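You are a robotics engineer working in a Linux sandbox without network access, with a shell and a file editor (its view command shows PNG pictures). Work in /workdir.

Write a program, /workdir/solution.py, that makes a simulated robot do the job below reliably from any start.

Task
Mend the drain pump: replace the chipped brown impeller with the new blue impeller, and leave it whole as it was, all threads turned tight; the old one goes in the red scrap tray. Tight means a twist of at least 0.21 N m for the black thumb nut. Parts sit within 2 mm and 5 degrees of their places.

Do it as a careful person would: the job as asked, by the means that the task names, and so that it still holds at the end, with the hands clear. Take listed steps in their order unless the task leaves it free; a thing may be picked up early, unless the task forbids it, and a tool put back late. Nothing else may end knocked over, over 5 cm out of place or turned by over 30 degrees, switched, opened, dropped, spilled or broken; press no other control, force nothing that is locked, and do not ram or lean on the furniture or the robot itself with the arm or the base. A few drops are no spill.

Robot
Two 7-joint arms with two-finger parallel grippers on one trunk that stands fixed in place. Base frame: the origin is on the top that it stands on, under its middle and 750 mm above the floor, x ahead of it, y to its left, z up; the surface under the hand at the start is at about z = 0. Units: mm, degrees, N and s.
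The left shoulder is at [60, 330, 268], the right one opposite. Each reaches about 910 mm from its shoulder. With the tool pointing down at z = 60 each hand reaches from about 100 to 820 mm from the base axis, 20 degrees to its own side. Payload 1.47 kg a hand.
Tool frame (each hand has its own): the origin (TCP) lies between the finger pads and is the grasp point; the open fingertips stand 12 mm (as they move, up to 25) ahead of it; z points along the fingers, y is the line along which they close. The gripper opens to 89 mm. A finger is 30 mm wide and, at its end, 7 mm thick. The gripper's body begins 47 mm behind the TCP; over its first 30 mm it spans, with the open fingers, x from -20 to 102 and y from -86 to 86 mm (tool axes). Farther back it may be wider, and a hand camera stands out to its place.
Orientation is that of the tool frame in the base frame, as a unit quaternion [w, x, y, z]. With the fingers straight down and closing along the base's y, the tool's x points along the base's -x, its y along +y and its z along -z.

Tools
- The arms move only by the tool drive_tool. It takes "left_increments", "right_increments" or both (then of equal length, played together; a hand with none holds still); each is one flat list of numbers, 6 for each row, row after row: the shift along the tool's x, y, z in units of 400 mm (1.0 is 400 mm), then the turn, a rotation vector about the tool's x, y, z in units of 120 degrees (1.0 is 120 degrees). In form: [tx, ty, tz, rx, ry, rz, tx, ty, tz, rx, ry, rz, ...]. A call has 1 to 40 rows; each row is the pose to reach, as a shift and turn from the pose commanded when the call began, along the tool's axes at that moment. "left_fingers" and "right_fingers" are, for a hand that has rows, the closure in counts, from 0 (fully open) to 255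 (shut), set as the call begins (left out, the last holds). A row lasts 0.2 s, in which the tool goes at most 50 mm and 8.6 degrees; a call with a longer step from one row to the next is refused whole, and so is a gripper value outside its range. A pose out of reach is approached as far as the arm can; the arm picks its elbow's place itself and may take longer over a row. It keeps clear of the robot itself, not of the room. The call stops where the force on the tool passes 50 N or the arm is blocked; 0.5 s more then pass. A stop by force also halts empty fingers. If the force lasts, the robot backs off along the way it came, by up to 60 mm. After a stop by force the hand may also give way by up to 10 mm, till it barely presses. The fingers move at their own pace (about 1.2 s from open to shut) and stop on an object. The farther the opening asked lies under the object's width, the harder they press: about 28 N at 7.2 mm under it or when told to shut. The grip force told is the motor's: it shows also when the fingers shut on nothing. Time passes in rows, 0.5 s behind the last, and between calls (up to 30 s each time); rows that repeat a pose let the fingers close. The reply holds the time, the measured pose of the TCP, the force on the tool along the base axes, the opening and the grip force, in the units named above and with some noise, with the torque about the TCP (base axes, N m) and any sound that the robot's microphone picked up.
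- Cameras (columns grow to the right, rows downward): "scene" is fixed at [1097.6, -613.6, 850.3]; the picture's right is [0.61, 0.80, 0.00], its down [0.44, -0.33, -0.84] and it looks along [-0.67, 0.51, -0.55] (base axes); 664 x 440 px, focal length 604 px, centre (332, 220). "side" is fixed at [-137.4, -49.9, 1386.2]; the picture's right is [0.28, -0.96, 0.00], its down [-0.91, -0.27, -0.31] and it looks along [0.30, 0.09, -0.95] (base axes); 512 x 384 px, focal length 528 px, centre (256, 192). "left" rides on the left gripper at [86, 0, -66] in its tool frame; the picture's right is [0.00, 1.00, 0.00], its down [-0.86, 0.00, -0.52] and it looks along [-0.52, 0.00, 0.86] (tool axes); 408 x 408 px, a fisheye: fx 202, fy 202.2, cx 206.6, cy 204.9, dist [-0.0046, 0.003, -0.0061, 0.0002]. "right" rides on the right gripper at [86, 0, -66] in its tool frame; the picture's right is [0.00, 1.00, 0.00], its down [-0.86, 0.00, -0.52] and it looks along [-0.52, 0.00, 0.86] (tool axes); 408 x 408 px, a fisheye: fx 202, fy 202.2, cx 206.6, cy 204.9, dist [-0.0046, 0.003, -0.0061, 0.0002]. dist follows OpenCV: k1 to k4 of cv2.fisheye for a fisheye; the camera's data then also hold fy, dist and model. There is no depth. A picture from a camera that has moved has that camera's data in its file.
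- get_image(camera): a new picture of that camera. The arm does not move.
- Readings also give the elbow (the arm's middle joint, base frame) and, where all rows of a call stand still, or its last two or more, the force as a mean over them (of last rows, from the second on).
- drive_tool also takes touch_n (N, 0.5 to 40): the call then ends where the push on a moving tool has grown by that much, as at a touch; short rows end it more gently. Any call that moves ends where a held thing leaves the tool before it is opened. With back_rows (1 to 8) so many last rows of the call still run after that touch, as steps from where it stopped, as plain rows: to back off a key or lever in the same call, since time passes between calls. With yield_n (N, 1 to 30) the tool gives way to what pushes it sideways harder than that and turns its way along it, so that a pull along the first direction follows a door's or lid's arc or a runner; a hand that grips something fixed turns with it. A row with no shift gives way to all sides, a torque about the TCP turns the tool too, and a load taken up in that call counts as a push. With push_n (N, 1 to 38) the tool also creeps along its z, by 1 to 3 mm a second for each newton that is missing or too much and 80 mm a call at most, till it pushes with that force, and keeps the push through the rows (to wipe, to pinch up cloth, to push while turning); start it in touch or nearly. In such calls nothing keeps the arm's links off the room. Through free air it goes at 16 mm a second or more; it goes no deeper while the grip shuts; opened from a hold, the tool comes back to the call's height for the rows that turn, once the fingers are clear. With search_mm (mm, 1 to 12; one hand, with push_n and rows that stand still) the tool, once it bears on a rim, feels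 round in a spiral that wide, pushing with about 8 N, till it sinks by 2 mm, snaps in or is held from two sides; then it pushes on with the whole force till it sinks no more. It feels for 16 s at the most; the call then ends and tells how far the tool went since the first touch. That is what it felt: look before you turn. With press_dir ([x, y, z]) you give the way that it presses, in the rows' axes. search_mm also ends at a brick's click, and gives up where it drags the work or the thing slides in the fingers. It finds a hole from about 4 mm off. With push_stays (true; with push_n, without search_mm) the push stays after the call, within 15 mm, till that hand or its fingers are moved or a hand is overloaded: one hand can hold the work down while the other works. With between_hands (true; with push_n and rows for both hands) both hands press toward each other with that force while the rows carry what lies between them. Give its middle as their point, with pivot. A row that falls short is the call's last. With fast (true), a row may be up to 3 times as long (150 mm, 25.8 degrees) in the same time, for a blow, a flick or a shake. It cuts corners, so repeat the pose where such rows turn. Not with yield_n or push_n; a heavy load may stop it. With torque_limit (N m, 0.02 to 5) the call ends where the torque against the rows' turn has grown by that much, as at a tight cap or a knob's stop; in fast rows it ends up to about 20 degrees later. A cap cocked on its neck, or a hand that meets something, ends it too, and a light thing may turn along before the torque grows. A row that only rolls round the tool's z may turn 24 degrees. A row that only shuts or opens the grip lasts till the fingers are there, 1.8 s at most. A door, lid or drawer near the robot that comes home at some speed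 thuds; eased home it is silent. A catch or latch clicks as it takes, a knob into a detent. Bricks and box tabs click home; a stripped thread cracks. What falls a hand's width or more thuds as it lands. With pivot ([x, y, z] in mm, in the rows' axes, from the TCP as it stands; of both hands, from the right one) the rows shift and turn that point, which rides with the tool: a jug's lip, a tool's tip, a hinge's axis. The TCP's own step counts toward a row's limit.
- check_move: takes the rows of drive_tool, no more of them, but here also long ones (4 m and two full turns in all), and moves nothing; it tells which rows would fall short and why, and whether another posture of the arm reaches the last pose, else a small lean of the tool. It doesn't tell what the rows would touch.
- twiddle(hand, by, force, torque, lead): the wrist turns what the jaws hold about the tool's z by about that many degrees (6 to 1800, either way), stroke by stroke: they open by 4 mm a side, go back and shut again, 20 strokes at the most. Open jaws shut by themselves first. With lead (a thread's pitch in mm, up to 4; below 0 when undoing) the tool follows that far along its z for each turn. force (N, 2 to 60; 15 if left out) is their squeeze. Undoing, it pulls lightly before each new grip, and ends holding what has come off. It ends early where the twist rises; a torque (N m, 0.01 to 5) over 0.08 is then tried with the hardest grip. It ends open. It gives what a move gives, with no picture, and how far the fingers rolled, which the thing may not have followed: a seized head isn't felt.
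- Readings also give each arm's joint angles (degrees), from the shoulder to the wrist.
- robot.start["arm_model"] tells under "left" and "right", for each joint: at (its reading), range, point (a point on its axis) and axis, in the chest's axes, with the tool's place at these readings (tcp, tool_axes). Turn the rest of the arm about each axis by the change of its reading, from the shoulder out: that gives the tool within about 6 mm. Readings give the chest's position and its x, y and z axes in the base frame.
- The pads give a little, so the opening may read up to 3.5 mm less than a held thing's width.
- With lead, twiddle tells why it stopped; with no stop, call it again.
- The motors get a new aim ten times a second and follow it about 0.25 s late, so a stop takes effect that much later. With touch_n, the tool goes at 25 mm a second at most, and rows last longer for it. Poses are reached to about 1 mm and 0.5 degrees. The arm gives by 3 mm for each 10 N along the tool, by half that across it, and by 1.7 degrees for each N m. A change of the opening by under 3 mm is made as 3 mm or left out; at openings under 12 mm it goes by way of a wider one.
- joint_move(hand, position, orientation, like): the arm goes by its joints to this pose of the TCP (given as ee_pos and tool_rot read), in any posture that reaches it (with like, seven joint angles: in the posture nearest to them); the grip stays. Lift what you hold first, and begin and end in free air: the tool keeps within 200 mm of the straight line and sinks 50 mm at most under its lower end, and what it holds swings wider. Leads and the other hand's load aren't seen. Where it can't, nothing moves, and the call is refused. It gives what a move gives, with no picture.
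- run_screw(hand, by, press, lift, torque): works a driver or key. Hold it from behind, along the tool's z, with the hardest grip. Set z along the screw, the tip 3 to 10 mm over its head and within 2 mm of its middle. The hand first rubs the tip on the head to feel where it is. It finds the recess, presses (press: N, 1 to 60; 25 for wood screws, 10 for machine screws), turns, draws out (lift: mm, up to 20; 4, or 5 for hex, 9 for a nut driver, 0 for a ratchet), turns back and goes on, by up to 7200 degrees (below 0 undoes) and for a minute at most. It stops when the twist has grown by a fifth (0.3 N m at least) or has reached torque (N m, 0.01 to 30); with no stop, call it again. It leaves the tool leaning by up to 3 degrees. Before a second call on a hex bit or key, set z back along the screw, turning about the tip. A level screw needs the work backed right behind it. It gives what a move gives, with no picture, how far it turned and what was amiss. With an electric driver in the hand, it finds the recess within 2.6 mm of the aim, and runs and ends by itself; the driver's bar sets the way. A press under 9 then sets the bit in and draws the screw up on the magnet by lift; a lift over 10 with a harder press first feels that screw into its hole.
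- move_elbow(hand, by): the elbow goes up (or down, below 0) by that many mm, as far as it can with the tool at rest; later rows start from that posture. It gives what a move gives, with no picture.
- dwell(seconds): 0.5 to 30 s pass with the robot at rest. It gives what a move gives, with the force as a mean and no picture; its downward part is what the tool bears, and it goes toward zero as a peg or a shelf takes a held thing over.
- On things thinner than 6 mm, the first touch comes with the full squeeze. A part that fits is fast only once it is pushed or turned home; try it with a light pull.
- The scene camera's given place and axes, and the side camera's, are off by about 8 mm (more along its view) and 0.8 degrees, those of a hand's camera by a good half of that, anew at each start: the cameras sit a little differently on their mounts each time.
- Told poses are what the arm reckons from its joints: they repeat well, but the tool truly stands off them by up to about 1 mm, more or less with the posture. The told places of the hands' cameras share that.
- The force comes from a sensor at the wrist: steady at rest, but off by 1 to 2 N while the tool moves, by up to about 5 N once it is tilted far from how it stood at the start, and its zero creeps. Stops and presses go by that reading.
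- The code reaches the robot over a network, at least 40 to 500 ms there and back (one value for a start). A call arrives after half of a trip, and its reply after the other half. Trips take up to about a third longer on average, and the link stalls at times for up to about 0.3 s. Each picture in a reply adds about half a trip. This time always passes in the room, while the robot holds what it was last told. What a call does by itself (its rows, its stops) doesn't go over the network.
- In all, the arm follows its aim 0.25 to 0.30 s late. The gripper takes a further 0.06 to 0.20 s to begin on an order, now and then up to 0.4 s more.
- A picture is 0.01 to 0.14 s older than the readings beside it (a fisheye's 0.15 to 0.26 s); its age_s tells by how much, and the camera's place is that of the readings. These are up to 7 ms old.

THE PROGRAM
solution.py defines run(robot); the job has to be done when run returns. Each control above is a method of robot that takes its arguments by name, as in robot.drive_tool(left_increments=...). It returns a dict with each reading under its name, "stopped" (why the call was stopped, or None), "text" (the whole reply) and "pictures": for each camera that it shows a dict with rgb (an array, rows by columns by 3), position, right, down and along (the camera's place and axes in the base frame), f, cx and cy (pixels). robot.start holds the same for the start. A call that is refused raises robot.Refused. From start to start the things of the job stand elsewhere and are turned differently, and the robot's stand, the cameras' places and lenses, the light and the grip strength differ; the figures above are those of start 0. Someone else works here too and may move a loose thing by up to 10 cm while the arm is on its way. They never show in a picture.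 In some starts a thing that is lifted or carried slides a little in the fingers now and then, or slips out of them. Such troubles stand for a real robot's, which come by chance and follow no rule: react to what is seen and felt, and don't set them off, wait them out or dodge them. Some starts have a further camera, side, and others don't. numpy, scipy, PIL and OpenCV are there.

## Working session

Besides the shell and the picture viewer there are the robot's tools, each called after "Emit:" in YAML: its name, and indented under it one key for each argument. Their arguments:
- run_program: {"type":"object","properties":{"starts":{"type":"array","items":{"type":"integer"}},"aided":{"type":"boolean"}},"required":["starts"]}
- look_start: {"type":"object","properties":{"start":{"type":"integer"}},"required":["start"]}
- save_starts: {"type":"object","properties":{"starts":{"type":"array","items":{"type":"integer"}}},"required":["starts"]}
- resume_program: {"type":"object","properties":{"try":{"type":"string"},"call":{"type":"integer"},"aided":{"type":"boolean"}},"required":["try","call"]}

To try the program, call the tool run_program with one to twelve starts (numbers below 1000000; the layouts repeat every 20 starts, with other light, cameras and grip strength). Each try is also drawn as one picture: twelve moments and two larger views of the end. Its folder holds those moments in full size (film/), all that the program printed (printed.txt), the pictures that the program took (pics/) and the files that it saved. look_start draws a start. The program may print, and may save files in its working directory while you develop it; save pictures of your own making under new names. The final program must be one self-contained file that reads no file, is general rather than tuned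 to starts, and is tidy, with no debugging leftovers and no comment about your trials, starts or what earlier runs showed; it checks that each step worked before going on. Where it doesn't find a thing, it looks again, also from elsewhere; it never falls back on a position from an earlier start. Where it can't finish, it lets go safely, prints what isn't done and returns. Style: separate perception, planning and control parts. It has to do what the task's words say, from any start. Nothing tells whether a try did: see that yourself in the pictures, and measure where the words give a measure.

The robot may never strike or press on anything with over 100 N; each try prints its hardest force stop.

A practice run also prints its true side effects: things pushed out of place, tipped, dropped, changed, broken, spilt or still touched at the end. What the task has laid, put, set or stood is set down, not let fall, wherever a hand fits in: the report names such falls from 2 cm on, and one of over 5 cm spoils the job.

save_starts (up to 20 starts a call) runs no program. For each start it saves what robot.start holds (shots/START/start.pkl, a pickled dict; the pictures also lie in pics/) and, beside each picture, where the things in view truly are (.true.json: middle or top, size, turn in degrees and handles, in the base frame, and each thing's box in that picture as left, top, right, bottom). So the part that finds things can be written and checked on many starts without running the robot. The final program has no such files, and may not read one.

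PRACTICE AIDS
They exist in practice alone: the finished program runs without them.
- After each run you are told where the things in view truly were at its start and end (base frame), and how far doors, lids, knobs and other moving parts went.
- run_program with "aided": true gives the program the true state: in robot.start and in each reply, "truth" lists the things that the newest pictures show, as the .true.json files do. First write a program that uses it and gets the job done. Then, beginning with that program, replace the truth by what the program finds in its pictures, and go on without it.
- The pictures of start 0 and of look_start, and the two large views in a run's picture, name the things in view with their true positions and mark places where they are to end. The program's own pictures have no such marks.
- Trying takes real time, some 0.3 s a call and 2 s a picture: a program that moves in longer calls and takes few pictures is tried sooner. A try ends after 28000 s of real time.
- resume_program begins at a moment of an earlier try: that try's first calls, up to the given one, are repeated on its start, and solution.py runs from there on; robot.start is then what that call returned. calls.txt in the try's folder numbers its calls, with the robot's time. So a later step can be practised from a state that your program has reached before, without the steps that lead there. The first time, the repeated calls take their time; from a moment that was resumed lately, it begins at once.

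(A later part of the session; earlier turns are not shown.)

View /workdir/v/scenes0.png

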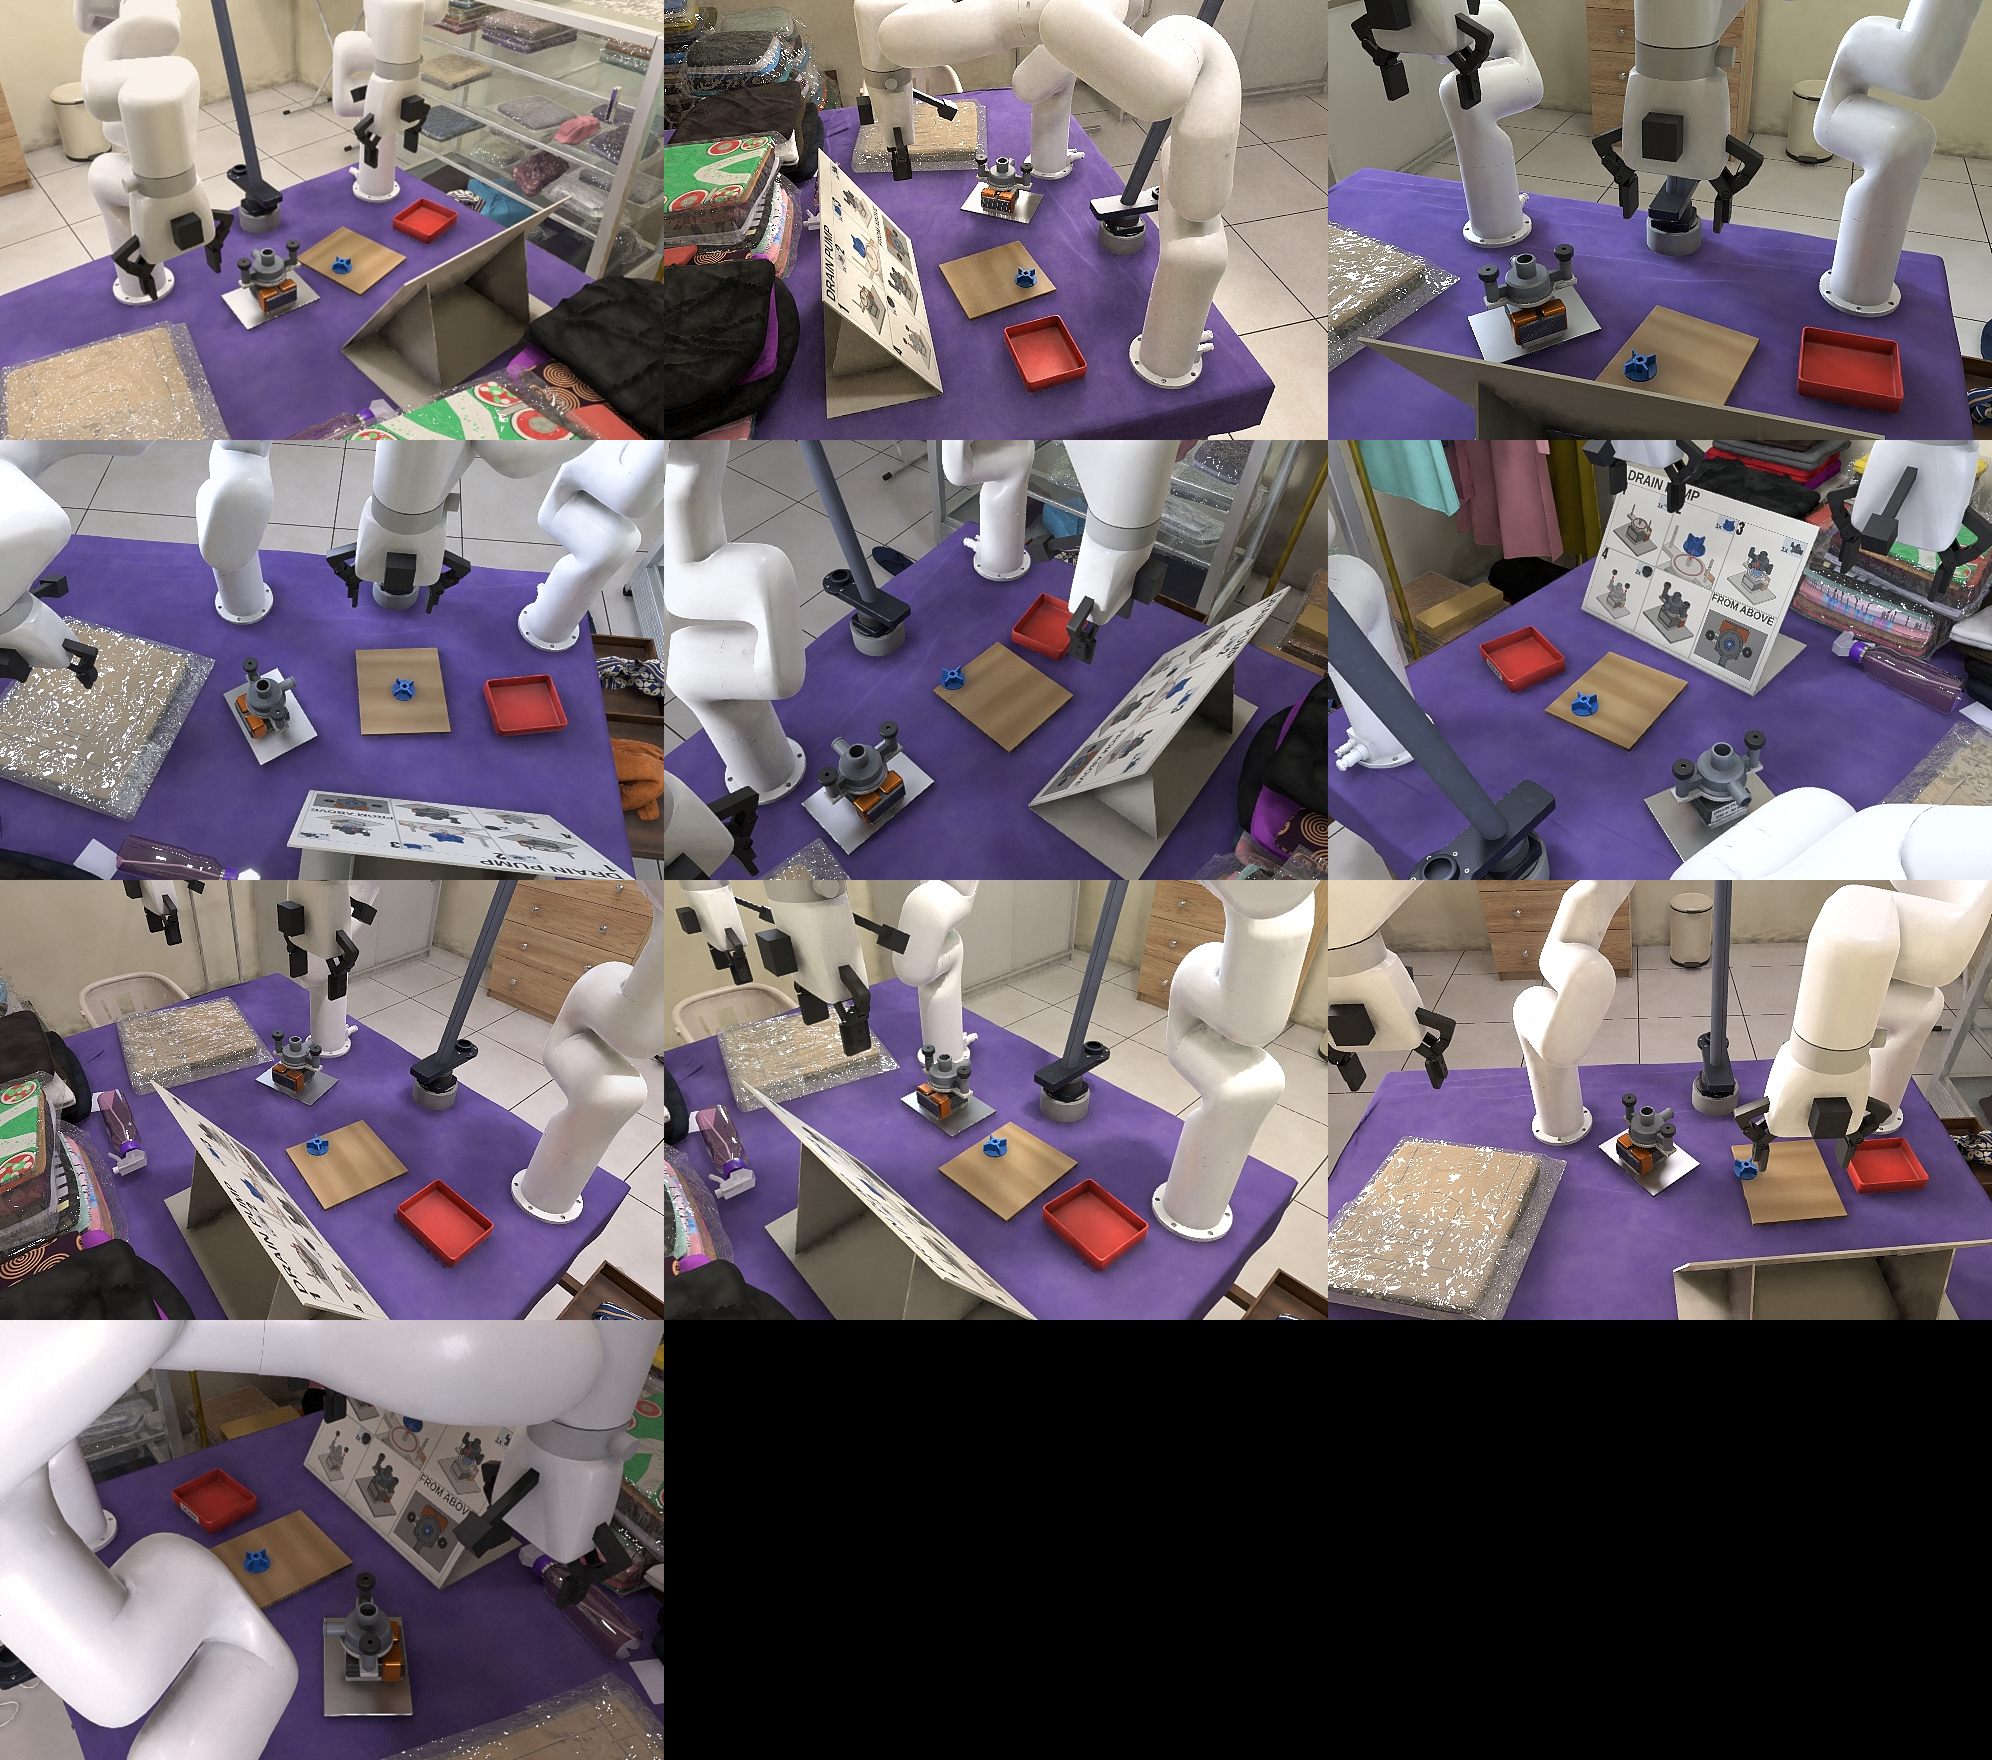

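```bash
cd /workdir; mkdir -p dev; cat > dev/lib.py <<'E'
import numpy as np, pickle, time
from scipy.spatial.transform import Rotation as Rot
def quat_R(q): return Rot.from_quat([q[1],q[2],q[3],q[0]]).as_matrix()
def R_quat(R):
    x,y,z,w=Rot.from_matrix(R).as_quat(); return [float(w),float(x),float(y),float(z)]
DOWN=np.diag([-1.,1.,-1.])
def Rz(a): return Rot.from_euler('z',a,degrees=True).as_matrix()
def Ry(a): return Rot.from_euler('y',a,degrees=True).as_matrix()
def Rx(a): return Rot.from_euler('x',a,degrees=True).as_matrix()
def down(yaw=0,pitch=0): return Rz(yaw)@DOWN@Ry(pitch)
CAMP=np.array([86.,0,-66.])
class Bot:
    def __init__(s,robot):
        s.r=robot; s.last=robot.start; s.n=0; s.shots=[]
    def pose(s,h): return np.array(s.last[h+'_ee_pos'],float),quat_R(s.last[h+'_tool_rot'])
    def call(s,name,**k):
        r=getattr(s.r,name)(**k)
        if 'left_ee_pos' in r or 'right_ee_pos' in r: s.last={**s.last,**r}
        s.n+=1
        return r
    def rows(s,h,p,R,step=40,turn=8):
        p0,R0=s.pose(h)
        d=R0.T@(np.array(p,float)-p0); w=Rot.from_matrix(R0.T@R).as_rotvec(degrees=True)
        n=int(max(1,np.ceil(np.linalg.norm(d)/step),np.ceil(np.linalg.norm(w)/turn)))
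        return [list(np.r_[d*i/n/400,w*i/n/120]) for i in range(1,n+1)]
    def move(s,h,p,R=None,step=40,turn=8,fingers=None,hold=0,**k):
        if R is None: R=s.pose(h)[1]
        while True:
            rows=s.rows(h,p,R,step,turn); rows+= [rows[-1]]*hold
            kw={h+'_increments':[float(x) for r in rows[:40] for x in r],**k}
            if fingers is not None: kw[h+'_fingers']=int(fingers)
            r=s.call('drive_tool',**kw)
            if r['stopped'] or len(rows)<=40: return r
    def pic(s,c,tag=''):
        r=s.call('get_image',camera=c); p=r['pictures'][c]
        s.shots.append(dict(tag=tag,cam=c,pic=p,truth=r.get('truth'),read={k:v for k,v in s.last.items() if k not in('pictures','truth','arm_model')}))
        return p
    def save(s): pickle.dump(s.shots,open('shots.pkl','wb'))
    def show(s,h,tag=''):
        l=s.last; print(tag,'t',l['t'],l[h+'_ee_pos'],l[h+'_tool_rot'],'F',l[h+'_contact_force'],'T',l[h+'_torque'],'op',l[h+'_opening'],'gf',l[h+'_finger_force'],'J',l[h+'_joint angles'],'stop',l['stopped'])
def truth(r,name): return [t for t in r['truth'] if t['name']==name] if isinstance(r['truth'],list) else [t for t in r['truth']['things'] if t['name']==name]
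E
cat > dev/e1.py <<'E'
def run(robot):
    b=Bot(robot)
    print(robot.start['truth'])
    print([m for m in dir(robot) if not m.startswith('_')])
    r=b.move('left',[380,100,330],down(0,0)); print(r['text']); print(r.keys(), list(r['pictures']))
    for y,z in((200,280),(100,280),(0,280),(200,210),(100,210),(0,210)):
        b.move('left',[410 if z>250 else 380,y,z],down(0,0)); b.show('left'); b.pic('left','leaflet')
    b.move('left',[300,200,330],down(0,0))
    b.move('left',[274,43,100],down(0,0)); b.pic('left','imp')
    b.move('left',[274,43,55],down(0,0)); b.pic('left','imp')
    b.move('left',[274,43,55],down(60,0)); b.pic('left','imp')
    b.move('left',[300,300,330],down(0,0))
    c=np.array([260,-135,0.])
    for yaw,z,dx in((0,260,0),(0,170,0),(0,170,60),(60,170,30),(-60,170,30),(-120,170,30)):
        b.move('right',c+[0,0,z]+Rz(yaw)@[dx,0,0],down(yaw,0)); b.show('right'); b.pic('right','pump')
    b.save()
E
cat dev/lib.py dev/e1.py > solution.py
```

```text
(no output)
```

Emit:
run_program:
  starts: [0]
  aided: true

```text
start 0: the program ran to its end; ended at 49 s after 33 calls; force stops 0; side effects: none; picture: runs/002_start0/film.png
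truly, at the start (base frame, mm): pump motor middle [260.0, -135.0, 59.0], turned -94.0 degrees; new blue impeller middle [274.0, 43.0, 18.0], turned 172.0 degrees; pump cover middle [246.0, -132.0, 98.0], turned -94.0 degrees; black thumb nut middle [263.0, -78.0, 114.0], turned -94.0 degrees; black thumb nut middle [256.0, -187.0, 114.0], turned -94.0 degrees; scrap top [259.0, 316.0, 4.0], turned -79.0 degrees; drain pump leaflet middle [560.0, 100.0, 133.0], turned -90.0 degrees; bagged beige trousers middle [352.0, -523.0, 29.0], turned -103.0 degrees; open laundry bag middle [365.0, -527.0, 21.0]; folded sarong middle [353.0, -524.0, 9.0], turned -103.0 degrees; perfume spray bottle middle [629.0, -257.0, 29.0], turned 173.0 degrees; pump parts board middle [258.0, 82.0, 4.0], turned -78.0 degrees; paper slip middle [624.0, -420.0, 1.0], its own corners [[616.0, -378.0, 0.0], [588.0, -443.0, 0.0], [632.0, -462.0, 0.0], [660.0, -398.0, 0.0]], 100% lying open; perfume bottle trigger middle [662.0, -188.0, 29.0], turned to -0.0 degrees (shut 0.0, open 16.0); folded sweater middle [811.0, -532.0, 129.0], turned -97.0 degrees; red scrap tray middle [259.0, 316.0, 15.0], turned -79.0 degrees
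truly, at the end (base frame, mm): pump motor middle [260.0, -135.0, 59.0], turned -94.0 degrees; new blue impeller middle [274.0, 43.0, 18.0], turned 172.0 degrees; pump cover middle [246.0, -132.0, 98.0], turned -94.0 degrees; black thumb nut middle [263.0, -78.0, 114.0], turned -94.0 degrees; black thumb nut middle [256.0, -187.0, 114.0], turned -94.0 degrees; chipped brown impeller middle [260.0, -135.0, 82.0], turned -94.0 degrees; scrap top [259.0, 316.0, 4.0], turned -79.0 degrees; pump parts board middle [258.0, 82.0, 4.0], turned -78.0 degrees; red scrap tray middle [259.0, 316.0, 15.0], turned -79.0 degrees; drain pump leaflet middle [560.0, 100.0, 133.0], turned -90.0 degrees; perfume spray bottle middle [629.0, -257.0, 29.0], turned 173.0 degrees; perfume bottle trigger middle [662.0, -188.0, 29.0], turned to -0.0 degrees (shut 0.0, open 16.0); bagged beige trousers middle [352.0, -523.0, 29.0], turned -103.0 degrees; folded sarong middle [353.0, -524.0, 9.0], turned -103.0 degrees; open laundry bag middle [365.0, -527.0, 21.0]
truly, parts that move: perfume bottle trigger turns from 0 (shut) to 16 (open) degrees: -0 at the start, -0 to -0 on the way, -0 at the end
.0, 0.0], [0.0, 1.0, 0.0], [0.0, 0.0, 1.0]]
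dict_keys(['stopped', 'text', 't', 'left_ee_pos', 'left_tool_rot', 'left_contact_force', 'left_torque', 'left_opening', 'left_finger_force', 'left_joint angles', 'left_elbow', 'right_ee_pos', 'right_tool_rot', 'right_contact_force', 'right_torque', 'right_opening', 'right_finger_force', 'right_joint angles', 'right_elbow', "left joints allow a turn about the tool's z of", 'chest position', 'chest axes', 'truth', 'pictures']) []
 t 2.8 [410.1, 201.2, 280.5] [0.0, 0.0, 1.0, 0.0] F [-0.3, 0.3, -0.1] T [-0.01, -0.03, -0.01] op 88.8 gf 0.1 J [29.9, -20.5, -8.5, 128.6, -3.1, 71.8, -157.0] stop None
 t 5.1 [410.8, 98.8, 279.7] [-0.002, 0.0, 1.0, 0.004] F [0.0, -0.1, 0.2] T [0.01, 0.01, -0.01] op 88.8 gf 0.1 J [34.7, -10.8, -1.1, 119.9, -0.6, 71.3, -146.2] stop None
 t 7.4 [409.4, 0.2, 280.5] [0.001, 0.0, 1.0, -0.002] F [0.3, 0.0, 0.1] T [0.0, 0.04, 0.0] op 88.8 gf 0.1 J [38.7, 0.3, 4.6, 108.0, 0.1, 71.5, -136.8] stop None
 t 10.3 [379.3, 200.9, 209.7] [0.001, 0.001, 1.0, 0.0] F [0.2, -0.3, 0.2] T [0.04, 0.02, 0.0] op 88.8 gf 0.1 J [29.5, -23.5, -6.9, 142.9, -3.1, 60.5, -155.4] stop None
 t 13.3 [381.1, 99.7, 209.9] [0.0, 0.001, 1.0, 0.001] F [-0.1, 0.1, 0.0] T [0.0, 0.0, -0.01] op 88.8 gf 0.1 J [34.9, -13.0, 0.8, 133.7, 0.1, 59.3, -144.5] stop None
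 t 15.7 [379.7, 0.2, 211.2] [0.0, 0.001, 1.0, 0.002] F [0.1, 0.0, 0.0] T [-0.01, 0.02, -0.02] op 88.8 gf 0.0 J [39.0, -0.8, 6.9, 120.7, -0.1, 60.3, -134.1] stop None
 t 34.5 [259.7, -135.0, 259.9] [0.002, 0.0, 1.0, -0.001] F [0.2, -0.4, 0.1] T [0.07, 0.04, 0.01] op 88.8 gf 0.1 J [-38.5, -78.7, 46.6, 140.3, 47.7, 106.0, 170.3] stop None
 t 36.9 [260.7, -135.1, 170.5] [0.0, 0.0, 1.0, 0.0] F [0.0, -0.4, 0.0] T [0.06, 0.0, 0.01] op 88.8 gf 0.0 J [-33.1, -82.2, 58.8, 151.7, 58.6, 97.1, 171.0] stop None
 t 39.0 [319.7, -134.7, 169.8] [-0.002, -0.001, 1.0, 0.0] F [0.2, -0.4, 0.2] T [0.06, 0.01, 0.01] op 88.8 gf 0.1 J [-44.5, -73.2, 64.0, 144.6, 59.3, 90.6, 166.8] stop None
 t 42.4 [274.7, -109.0, 169.3] [-0.001, -0.5, 0.866, 0.002] F [0.0, -0.1, 0.0] T [0.01, 0.0, 0.0] op 88.8 gf 0.1 J [-28.5, -67.4, 61.3, 148.4, 54.5, 84.7, 119.0] stop None
 t 46.1 [274.9, -137.1, 170.1] [0.002, 0.05, 0.999, 0.001] F [0.0, 0.1, 0.0] T [-0.01, 0.0, 0.01] op 88.8 gf 0.1 J [-35.3, -79.8, 59.7, 150.7, 58.7, 94.8, 175.5] stop None
 t 48.1 [274.8, -137.0, 170.0] [0.002, 0.049, 0.999, 0.001] F [0.1, -0.1, -0.3] T [0.02, 0.01, 0.02] op 88.8 gf 0.1 J [-35.3, -79.7, 59.7, 150.7, 58.7, 94.8, 175.4] stop None
```

```bash
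cd /workdir; ls -R runs | head -70; head -c 3500 runs/002_start0/printed.txt | tail -c 1500; cat runs/002_start0/calls.txt | head -20; cat > dev/mont.py <<'E'
import sys,pickle,cv2,numpy as np
def mont(ims,cols,out,scale=1):
    ims=[cv2.resize(i,None,fx=scale,fy=scale,interpolation=cv2.INTER_CUBIC) for i in ims]
    h=max(i.shape[0] for i in ims);w=max(i.shape[1] for i in ims)
    rows=(len(ims)+cols-1)//cols
    M=np.zeros((rows*h,cols*w,3),np.uint8)
    for k,i in enumerate(ims): M[k//cols*h:k//cols*h+i.shape[0],k%cols*w:k%cols*w+i.shape[1]]=i
    cv2.imwrite(out,M[...,::-1])
E
cd dev; python3 -c "
from mont import *
S=pickle.load(open('../runs/002_start0/shots.pkl','rb'))
mont([s['pic']['rgb'][::-1,::-1] for s in S[:6]],3,'../v/a.png',1.6)
mont([s['pic']['rgb'] for s in S[6:13]],3,'../v/b.png',1.6)
"
```

```text
runs:
002_start0

runs/002_start0:
calls.txt
film
film.png
pics
printed.txt
shots.pkl
solution.py

runs/002_start0/film:
00_0s.png
01_5s.png
02_10s.png
03_10s.png
04_16s.png
05_23s.png
06_28s.png
07_35s.png
08_40s.png
09_40s.png
10_46s.png
11_49s.png

runs/002_start0/pics:
000_left.json
000_left.png
000_right.json
000_right.png
000_scene.json
000_scene.png
000_side.json
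000_side.png
003_left.json
003_left.png
006_left.json
006_left.png
008_left.json
008_left.png
011_left.json
011_left.png
013_left.json
013_left.png
016_left.json
016_left.png
020_left.json
020_left.png
022_left.json
022_left.png
025_left.json
025_left.png
029_right.json
029_right.png
031_right.json
031_right.png
033_right.json
033_right.png
036_right.json
036_right.png
039_right.json
039_right.png
041_right.json
041_right.png
 1.0}, {'name': 'perfume bottle trigger', 'centre': [662.0, -188.0, 29.0], 'moves': 'turns', 'axis': [0.0, 0.0, -1.0], 'pivot': [658.0, -166.0, 29.0], 'now': -0.0, 'shut_open': [0.0, 16.0]}, {'name': 'folded sweater', 'centre': [811.0, -532.0, 129.0], 'size': [325.0, 277.0, 30.0], 'yaw': -97.0, 'tilt': 0, 'foot_top_z': [114.0, 144.0]}, {'name': 'red scrap tray', 'centre': [259.0, 316.0, 15.0], 'size': [130.0, 110.0, 30.0], 'yaw': -79.0, 'tilt': 0, 'foot_top_z': [0.0, 30.0]}]
['Refused', 'start']
t: 1.0
left_ee_pos: [379.7, 99.4, 330.0]
left_tool_rot: [0.001, 0.0, 1.0, -0.002]
left_contact_force: [0.1, -0.1, 0.1]
left_torque: [0.02, 0.01, -0.01]
left_opening: 88.8
left_finger_force: 0.0
left_joint angles: [35.1, -16.7, 0.5, 117.4, 0.3, 79.1, -144.5]
left_elbow: [31.9, 349.1, 563.9]
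right_ee_pos: [447.5, -383.8, 309.9]
right_tool_rot: [0.0, 0.0, 1.0, 0.0]
right_contact_force: [-0.1, 0.0, -0.1]
right_torque: [0.0, -0.02, 0.0]
right_opening: 88.8
right_finger_force: 0.0
right_joint angles: [-60.6, -25.0, 43.3, 120.3, 17.2, 79.0, 156.5]
right_elbow: [47.9, -235.1, 549.9]
left joints allow a turn about the tool's z of: [30.0, -360.0]
chest position: [-0.3, 0.1, 268.2]
chest axes: [[1.0, 0.0, 0.0], [0.0, 1.0, 0.0], [0.0, 0.0, 1.0]]
dict_keys(['stopped', 'text', 't', 'left_ee_pos', 'left_tool_rot', 'left_contact_force', 'left_torque', 'left_opening', 'left_finger_force', 'left_joint angles', 'left_elbow', 'right_ee_pos', 'right_tool_rot', 'right_contact_force', 'right_torque', 'right1 1.0 s drive_tool
2 2.8 s drive_tool
3 3.3 s get_image
4 5.1 s drive_tool
5 5.6 s get_image
6 7.4 s drive_tool
7 7.9 s get_image
8 10.3 s drive_tool
9 10.8 s get_image
10 13.3 s drive_tool
11 13.8 s get_image
12 15.7 s drive_tool
13 16.1 s get_image
14 19.5 s drive_tool
15 22.8 s drive_tool
16 23.3 s get_image
17 24.9 s drive_tool
18 25.4 s get_image
19 28.2 s drive_tool
20 28.7 s get_image
```

View /workdir/v/a.png

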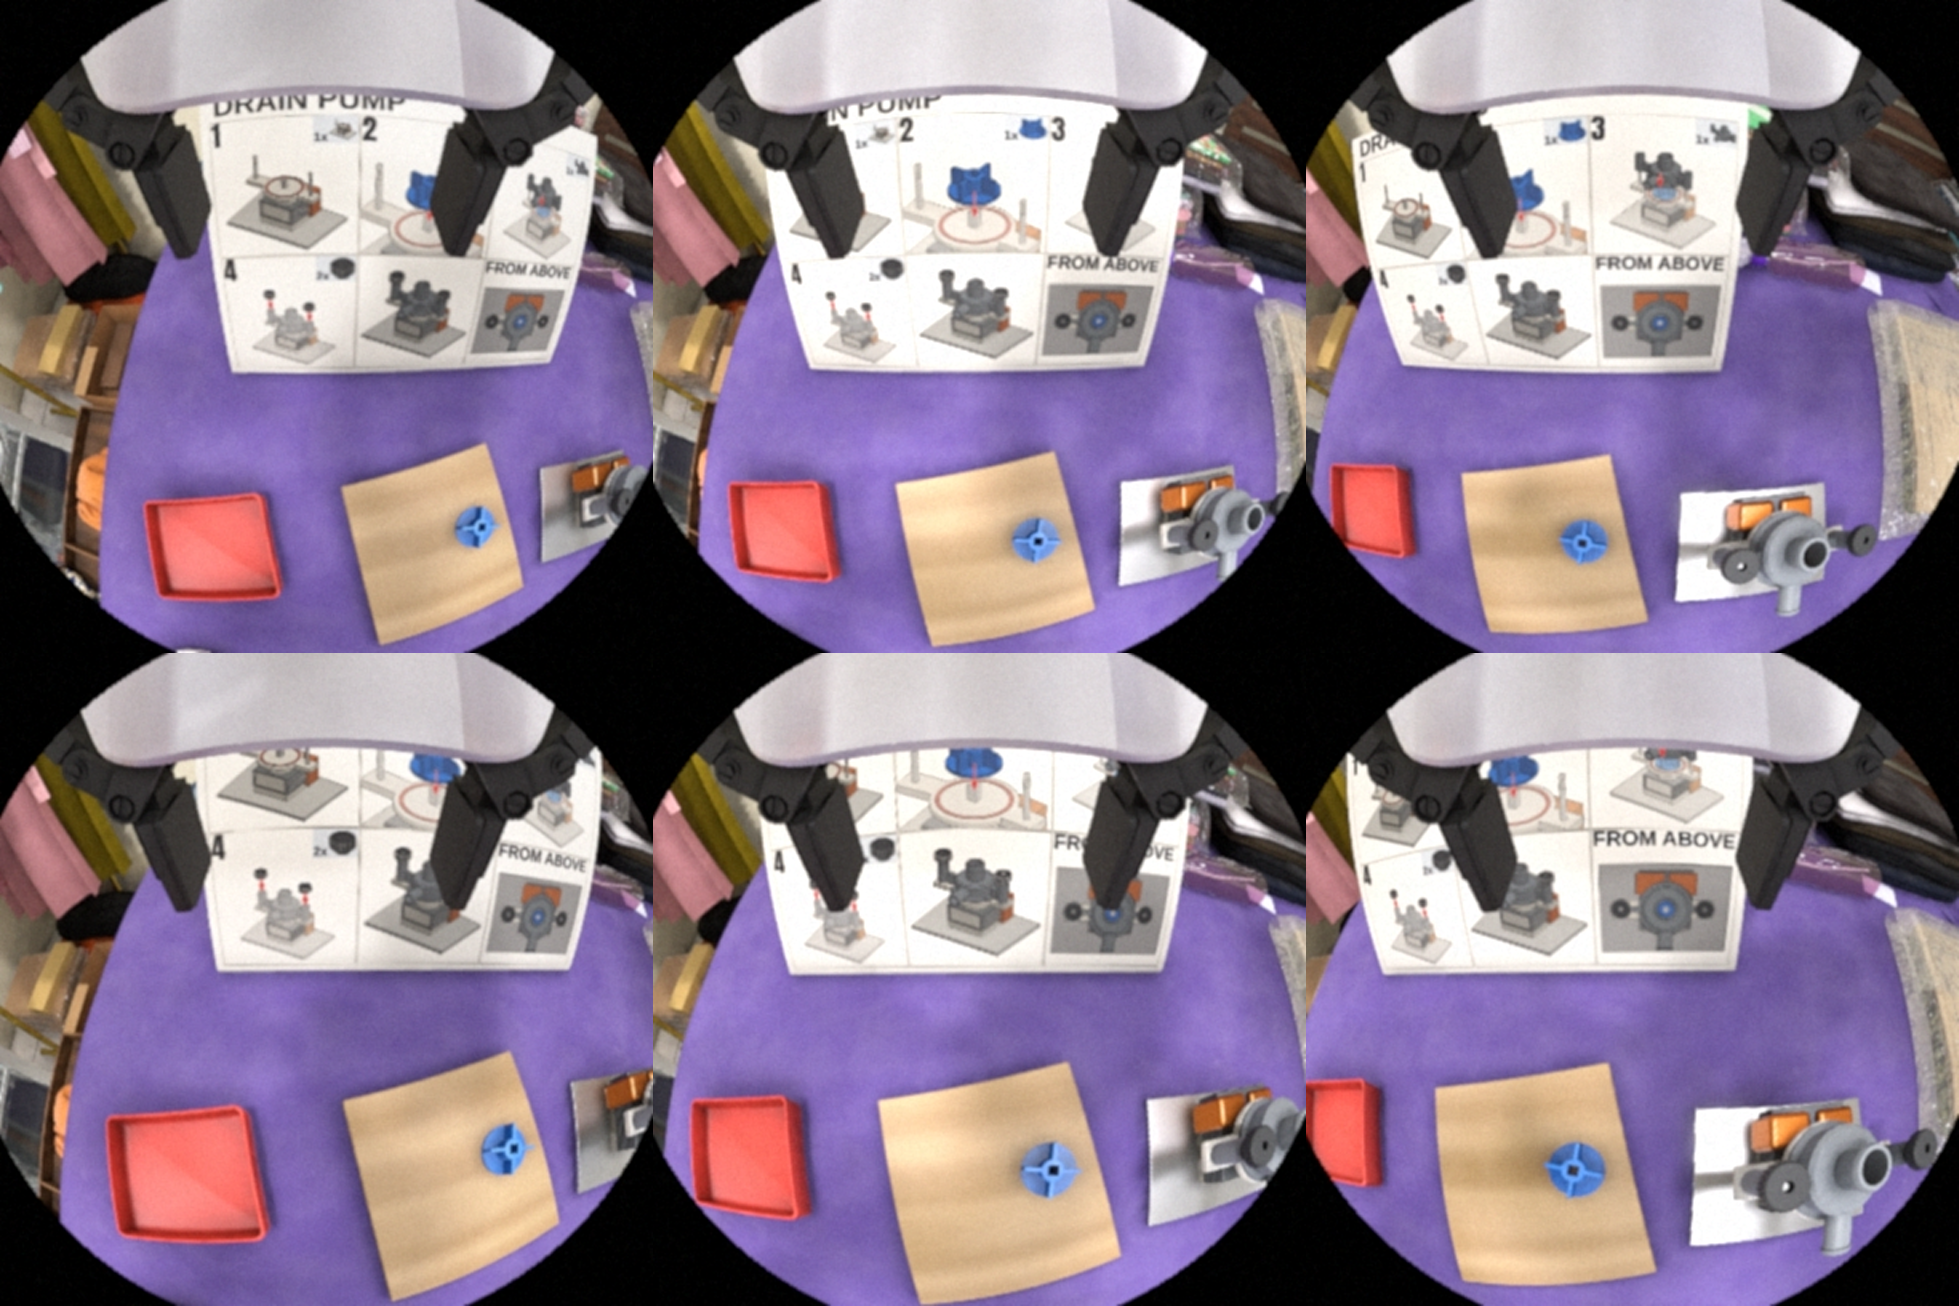

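View /workdir/v/b.png

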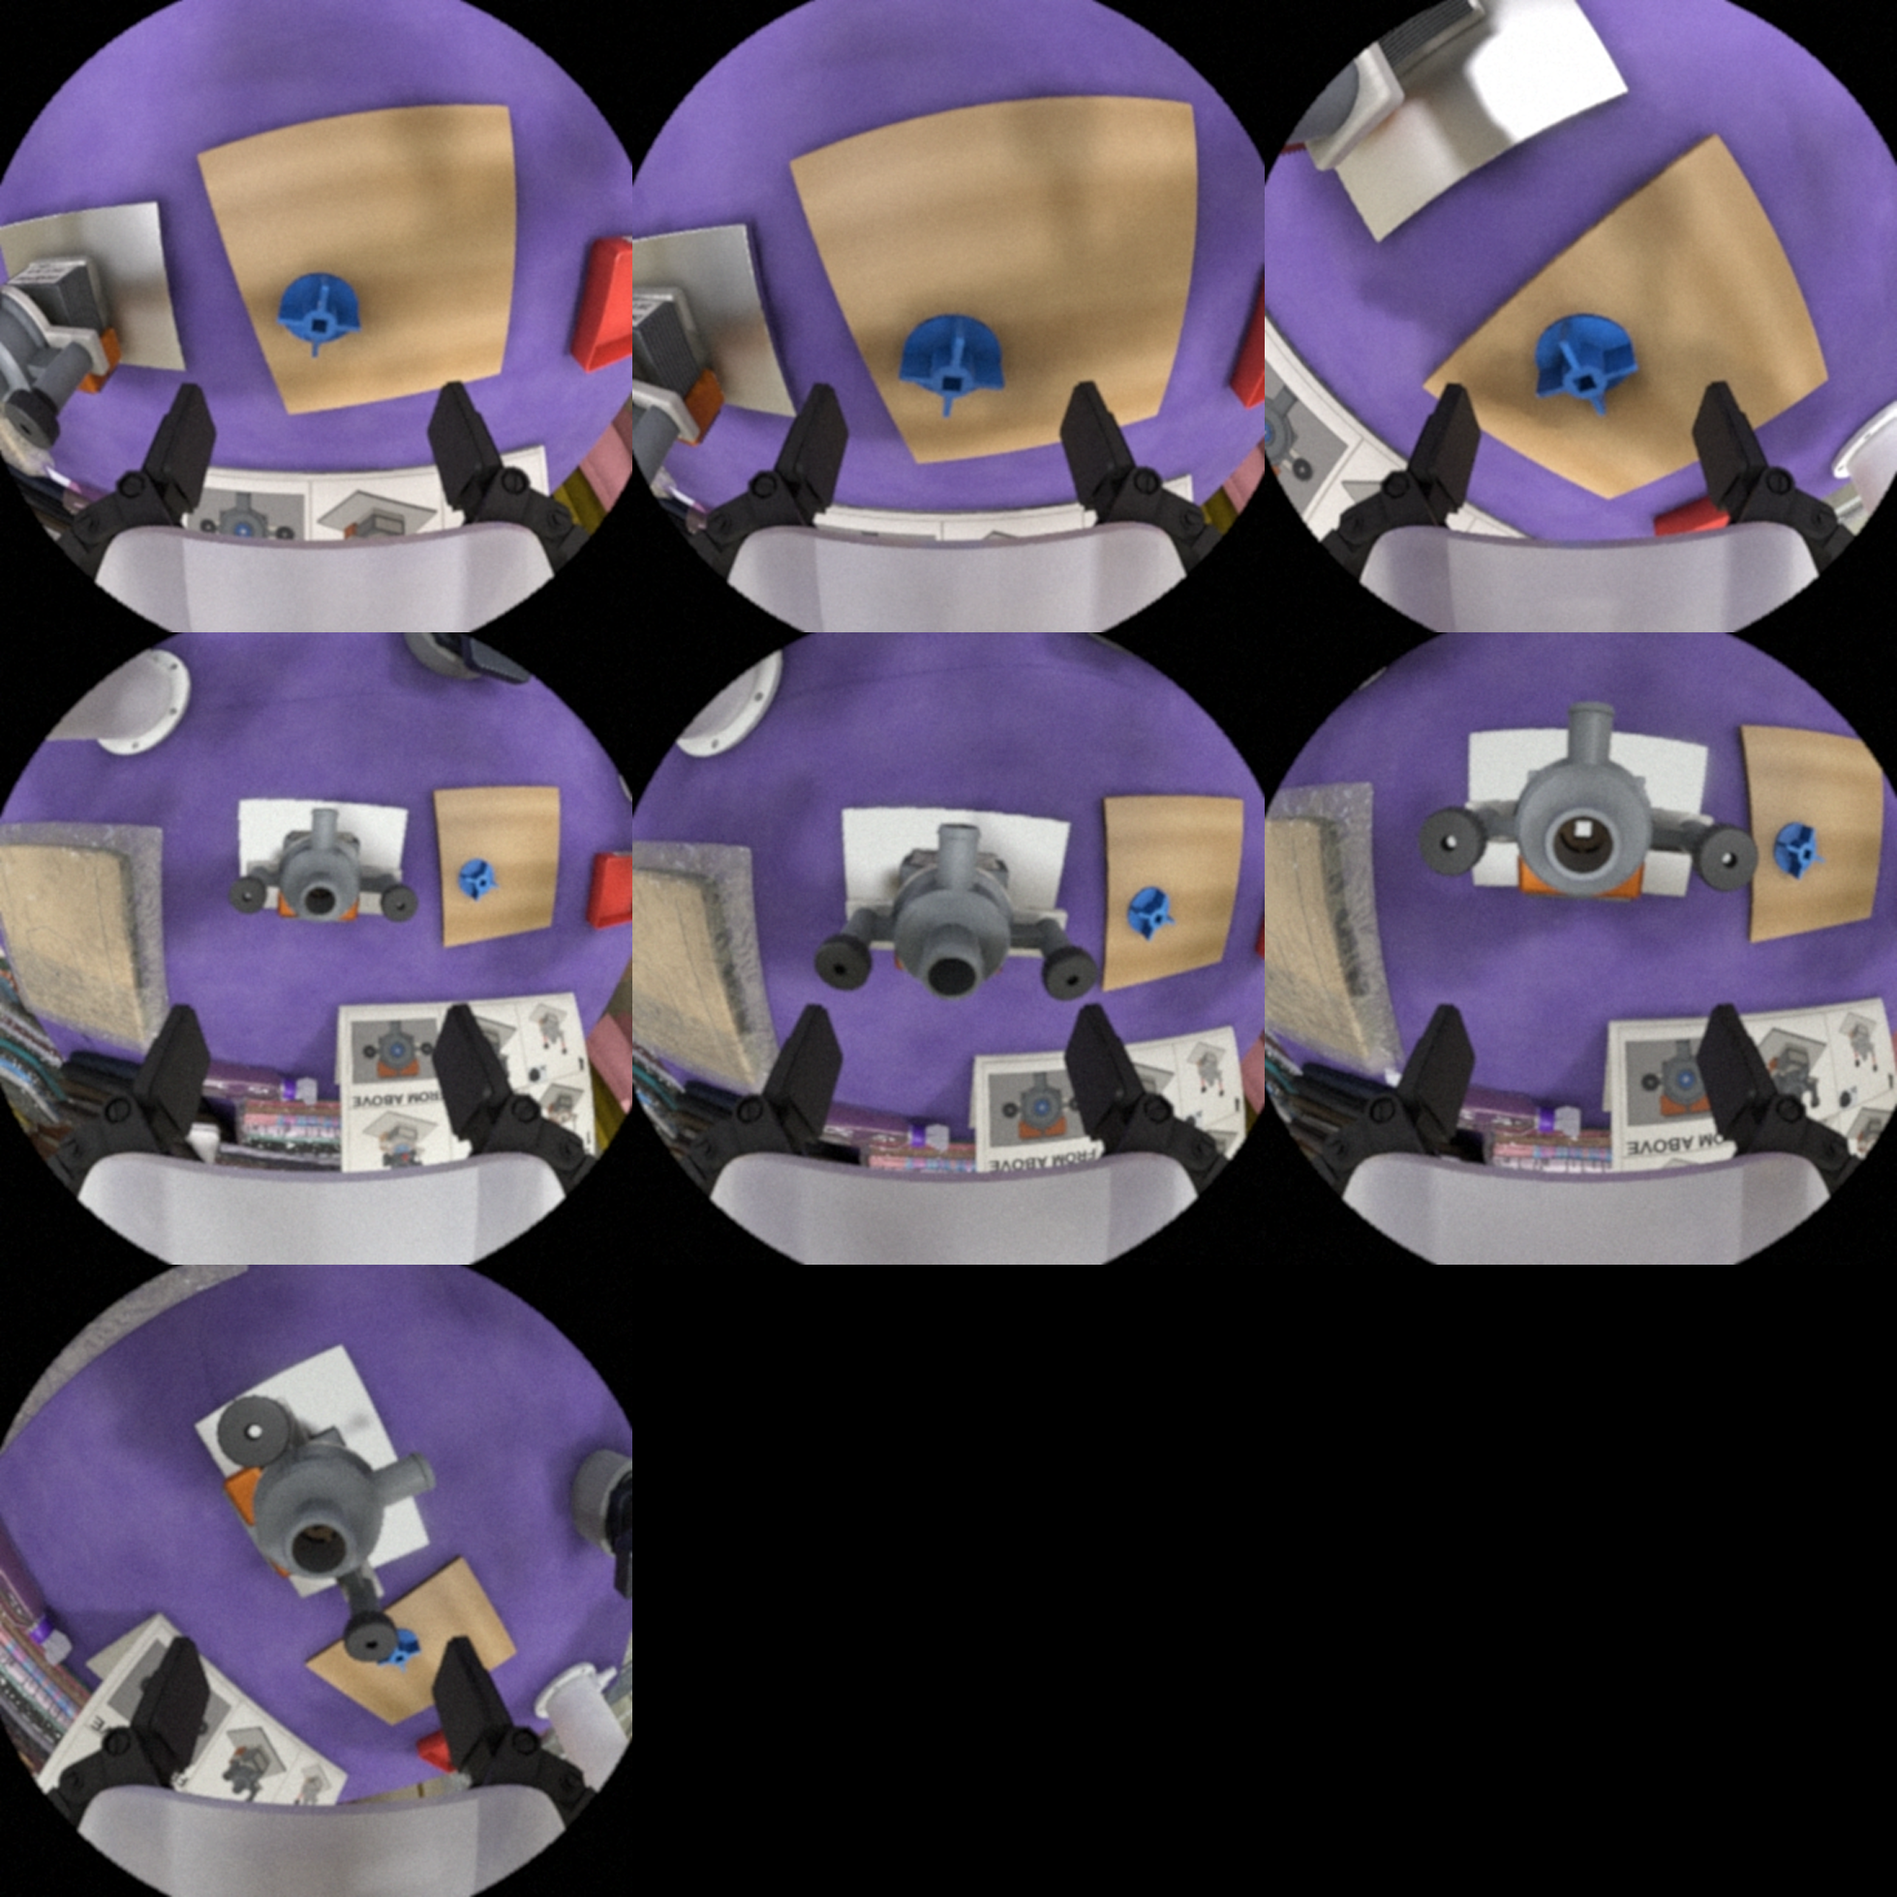

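```bash
cd /workdir; cat >> dev/lib.py <<'E'
def counts(w): return int(np.clip(round((88.8-w)/88.8*255),0,255))
def tr(b,tag=''):
    r=b.call('get_image',camera='scene')
    print(tag,[(t['name'][-12:],t['centre'],t['yaw'],t['tilt']) for t in r['truth'] if any(w in t['name'] for w in('nut','impeller','cover','motor'))])
    return r
def head(r): 
    return ' | '.join(l for l in r['text'].split('\n') if not l.startswith(('left_','right_','chest','t:')))
E
cat > dev/e2.py <<'E'
def run(robot):
    b=Bot(robot)
    H='left'
    b.move('right',[330,-420,200],down(90,0))
    b.move('right',[270,-300,120],down(90,0)@Ry(-35)); b.show('right'); b.pic('right','side')
    b.move('right',[256,-260,110],down(90,0)@Ry(-50)); b.show('right'); b.pic('right','side')
    b.move('right',[270,-380,130],down(90,0)@Ry(-45)); b.show('right')
    b.move(H,[300,0,250],down(90,0)); b.show(H)
    for c in (0,50,100,150,170,200,230,255,130):
        r=b.move(H,b.pose(H)[0],fingers=c); print(c,r['left_opening'],r['t'])
    n=np.array([263,-78,0.])
    b.move(H,n+[0,0,200],down(90,0)); b.show(H)
    b.move(H,n+[0,0,134],down(90,0),step=20); b.show(H); b.pic(H);b.pic('right')
    r=b.move(H,b.pose(H)[0],fingers=255); b.show(H,'closed'); b.pic(H);b.pic('right')
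    r=b.call('dwell',seconds=0.5); b.show(H)
    for i in range(6):
        r=b.call('twiddle',hand=H,by=-360,force=30,lead=-1,torque=1.0); print(head(r)); b.show(H); tr(b); b.pic('right')
    b.save()
E
cat dev/lib.py dev/e2.py > solution.py
```

```text
(no output)
```

Emit:
run_program:
  starts: [0]
  aided: true

```text
start 0: the program ran to its end; ended at 242 s after 42 calls; force stops 0; side effects: none; picture: runs/003_start0/film.png
truly, at the start (base frame, mm): pump motor middle [260.0, -135.0, 59.0], turned -94.0 degrees; new blue impeller middle [274.0, 43.0, 18.0], turned 172.0 degrees; pump cover middle [246.0, -132.0, 98.0], turned -94.0 degrees; black thumb nut middle [263.0, -78.0, 114.0], turned -94.0 degrees; black thumb nut middle [256.0, -187.0, 114.0], turned -94.0 degrees; scrap top [259.0, 316.0, 4.0], turned -79.0 degrees; drain pump leaflet middle [560.0, 100.0, 133.0], turned -90.0 degrees; bagged beige trousers middle [352.0, -523.0, 29.0], turned -103.0 degrees; open laundry bag middle [365.0, -527.0, 21.0]; folded sarong middle [353.0, -524.0, 9.0], turned -103.0 degrees; perfume spray bottle middle [629.0, -257.0, 29.0], turned 173.0 degrees; pump parts board middle [258.0, 82.0, 4.0], turned -78.0 degrees; paper slip middle [624.0, -420.0, 1.0], its own corners [[616.0, -378.0, 0.0], [588.0, -443.0, 0.0], [632.0, -462.0, 0.0], [660.0, -398.0, 0.0]], 100% lying open; perfume bottle trigger middle [662.0, -188.0, 29.0], turned to -0.0 degrees (shut 0.0, open 16.0); folded sweater middle [811.0, -532.0, 129.0], turned -97.0 degrees; red scrap tray middle [259.0, 316.0, 15.0], turned -79.0 degrees
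truly, at the end (base frame, mm): pump motor middle [260.0, -135.0, 59.0], turned -94.0 degrees; new blue impeller middle [274.0, 43.0, 18.0], turned 172.0 degrees; pump cover middle [246.0, -132.0, 98.0], turned -94.0 degrees; black thumb nut middle [263.0, -78.0, 120.0], turned -98.0 degrees; black thumb nut middle [256.0, -187.0, 114.0], turned -94.0 degrees; chipped brown impeller middle [260.0, -135.0, 82.0], turned -94.0 degrees; scrap top [259.0, 316.0, 4.0], turned -79.0 degrees; bagged beige trousers middle [352.0, -523.0, 29.0], turned -103.0 degrees; folded sarong middle [353.0, -524.0, 9.0], turned -103.0 degrees; open laundry bag middle [365.0, -527.0, 21.0]; pump parts board middle [258.0, 82.0, 4.0], turned -78.0 degrees; drain pump leaflet middle [560.0, 100.0, 133.0], turned -90.0 degrees; paper slip middle [624.0, -420.0, 1.0], its own corners [[616.0, -378.0, 0.0], [588.0, -443.0, 0.0], [632.0, -462.0, 0.0], [660.0, -398.0, 0.0]], 100% lying open; perfume spray bottle middle [629.0, -257.0, 29.0], turned 173.0 degrees; red scrap tray middle [259.0, 316.0, 15.0], turned -79.0 degrees; perfume bottle trigger middle [662.0, -188.0, 29.0], turned to -0.0 degrees (shut 0.0, open 16.0)
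truly, parts that move: perfume bottle trigger turns from 0 (shut) to 16 (open) degrees: -0 at the start, -0 to -0 on the way, -0 at the end
 [263.4, -77.5, 135.7] [0.001, 0.713, 0.702, -0.004] F [0.0, 0.2, -0.4] T [-0.03, 0.01, 0.01] op 41.5 gf 0.0 J [41.2, 4.5, 22.3, 128.4, -1.9, 47.3, 153.9] stop None
 [('pump motor', [260.0, -135.0, 59.0], -94.0, 0), ('lue impeller', [274.0, 43.0, 18.0], 172.0, 0), ('pump cover', [246.0, -132.0, 98.0], -94.0, 0), ('ck thumb nut', [263.0, -78.0, 116.0], -95.0, 0), ('ck thumb nut', [256.0, -187.0, 114.0], -94.0, 0), ('own impeller', [260.0, -135.0, 82.0], -94.0, 0)]
fingers rolled: -360.0 | strokes: 3
 t 132.9 [263.4, -77.7, 136.2] [0.004, 0.711, 0.703, 0.0] F [0.5, 0.0, -0.2] T [0.0, 0.08, 0.0] op 41.5 gf 0.1 J [40.2, 4.4, 23.6, 128.4, -2.5, 47.2, 154.8] stop None
 [('pump motor', [260.0, -135.0, 59.0], -94.0, 0), ('lue impeller', [274.0, 43.0, 18.0], 172.0, 0), ('pump cover', [246.0, -132.0, 98.0], -94.0, 0), ('ck thumb nut', [263.0, -78.0, 117.0], -95.0, 0), ('ck thumb nut', [256.0, -187.0, 114.0], -94.0, 0), ('own impeller', [260.0, -135.0, 82.0], -94.0, 0)]
fingers rolled: -360.0 | strokes: 3
 t 168.9 [263.6, -77.8, 137.0] [0.0, 0.71, 0.704, 0.001] F [0.3, -0.1, -0.5] T [0.0, 0.06, -0.01] op 41.5 gf 0.0 J [39.5, 4.6, 24.3, 128.0, -2.7, 47.9, 155.1] stop None
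 [('pump motor', [260.0, -135.0, 59.0], -94.0, 0), ('lue impeller', [274.0, 43.0, 18.0], 172.0, 0), ('pump cover', [246.0, -132.0, 98.0], -94.0, 0), ('ck thumb nut', [263.0, -78.0, 118.0], -97.0, 0), ('ck thumb nut', [256.0, -187.0, 114.0], -94.0, 0), ('own impeller', [260.0, -135.0, 82.0], -94.0, 0)]
fingers rolled: -360.0 | strokes: 3
 t 204.5 [263.4, -77.4, 137.9] [-0.003, 0.711, 0.703, 0.001] F [0.2, 0.0, -0.3] T [0.0, 0.02, 0.0] op 41.5 gf 0.0 J [39.5, 4.7, 24.3, 127.7, -2.5, 48.4, 154.7] stop None
 [('pump motor', [260.0, -135.0, 59.0], -94.0, 0), ('lue impeller', [274.0, 43.0, 18.0], 172.0, 0), ('pump cover', [246.0, -132.0, 98.0], -94.0, 0), ('ck thumb nut', [263.0, -78.0, 119.0], -97.0, 0), ('ck thumb nut', [256.0, -187.0, 114.0], -94.0, 0), ('own impeller', [260.0, -135.0, 82.0], -94.0, 0)]
fingers rolled: -360.0 | strokes: 3
 t 239.8 [263.5, -77.0, 139.2] [-0.001, 0.709, 0.705, 0.0] F [0.3, 0.1, -0.3] T [-0.02, 0.05, 0.0] op 41.2 gf 0.0 J [39.2, 4.3, 24.5, 127.9, -2.5, 48.3, 155.0] stop None
 [('pump motor', [260.0, -135.0, 59.0], -94.0, 0), ('lue impeller', [274.0, 43.0, 18.0], 172.0, 0), ('pump cover', [246.0, -132.0, 98.0], -94.0, 0), ('ck thumb nut', [263.0, -78.0, 120.0], -98.0, 0), ('ck thumb nut', [256.0, -187.0, 114.0], -94.0, 0), ('own impeller', [260.0, -135.0, 82.0], -94.0, 0)]
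```

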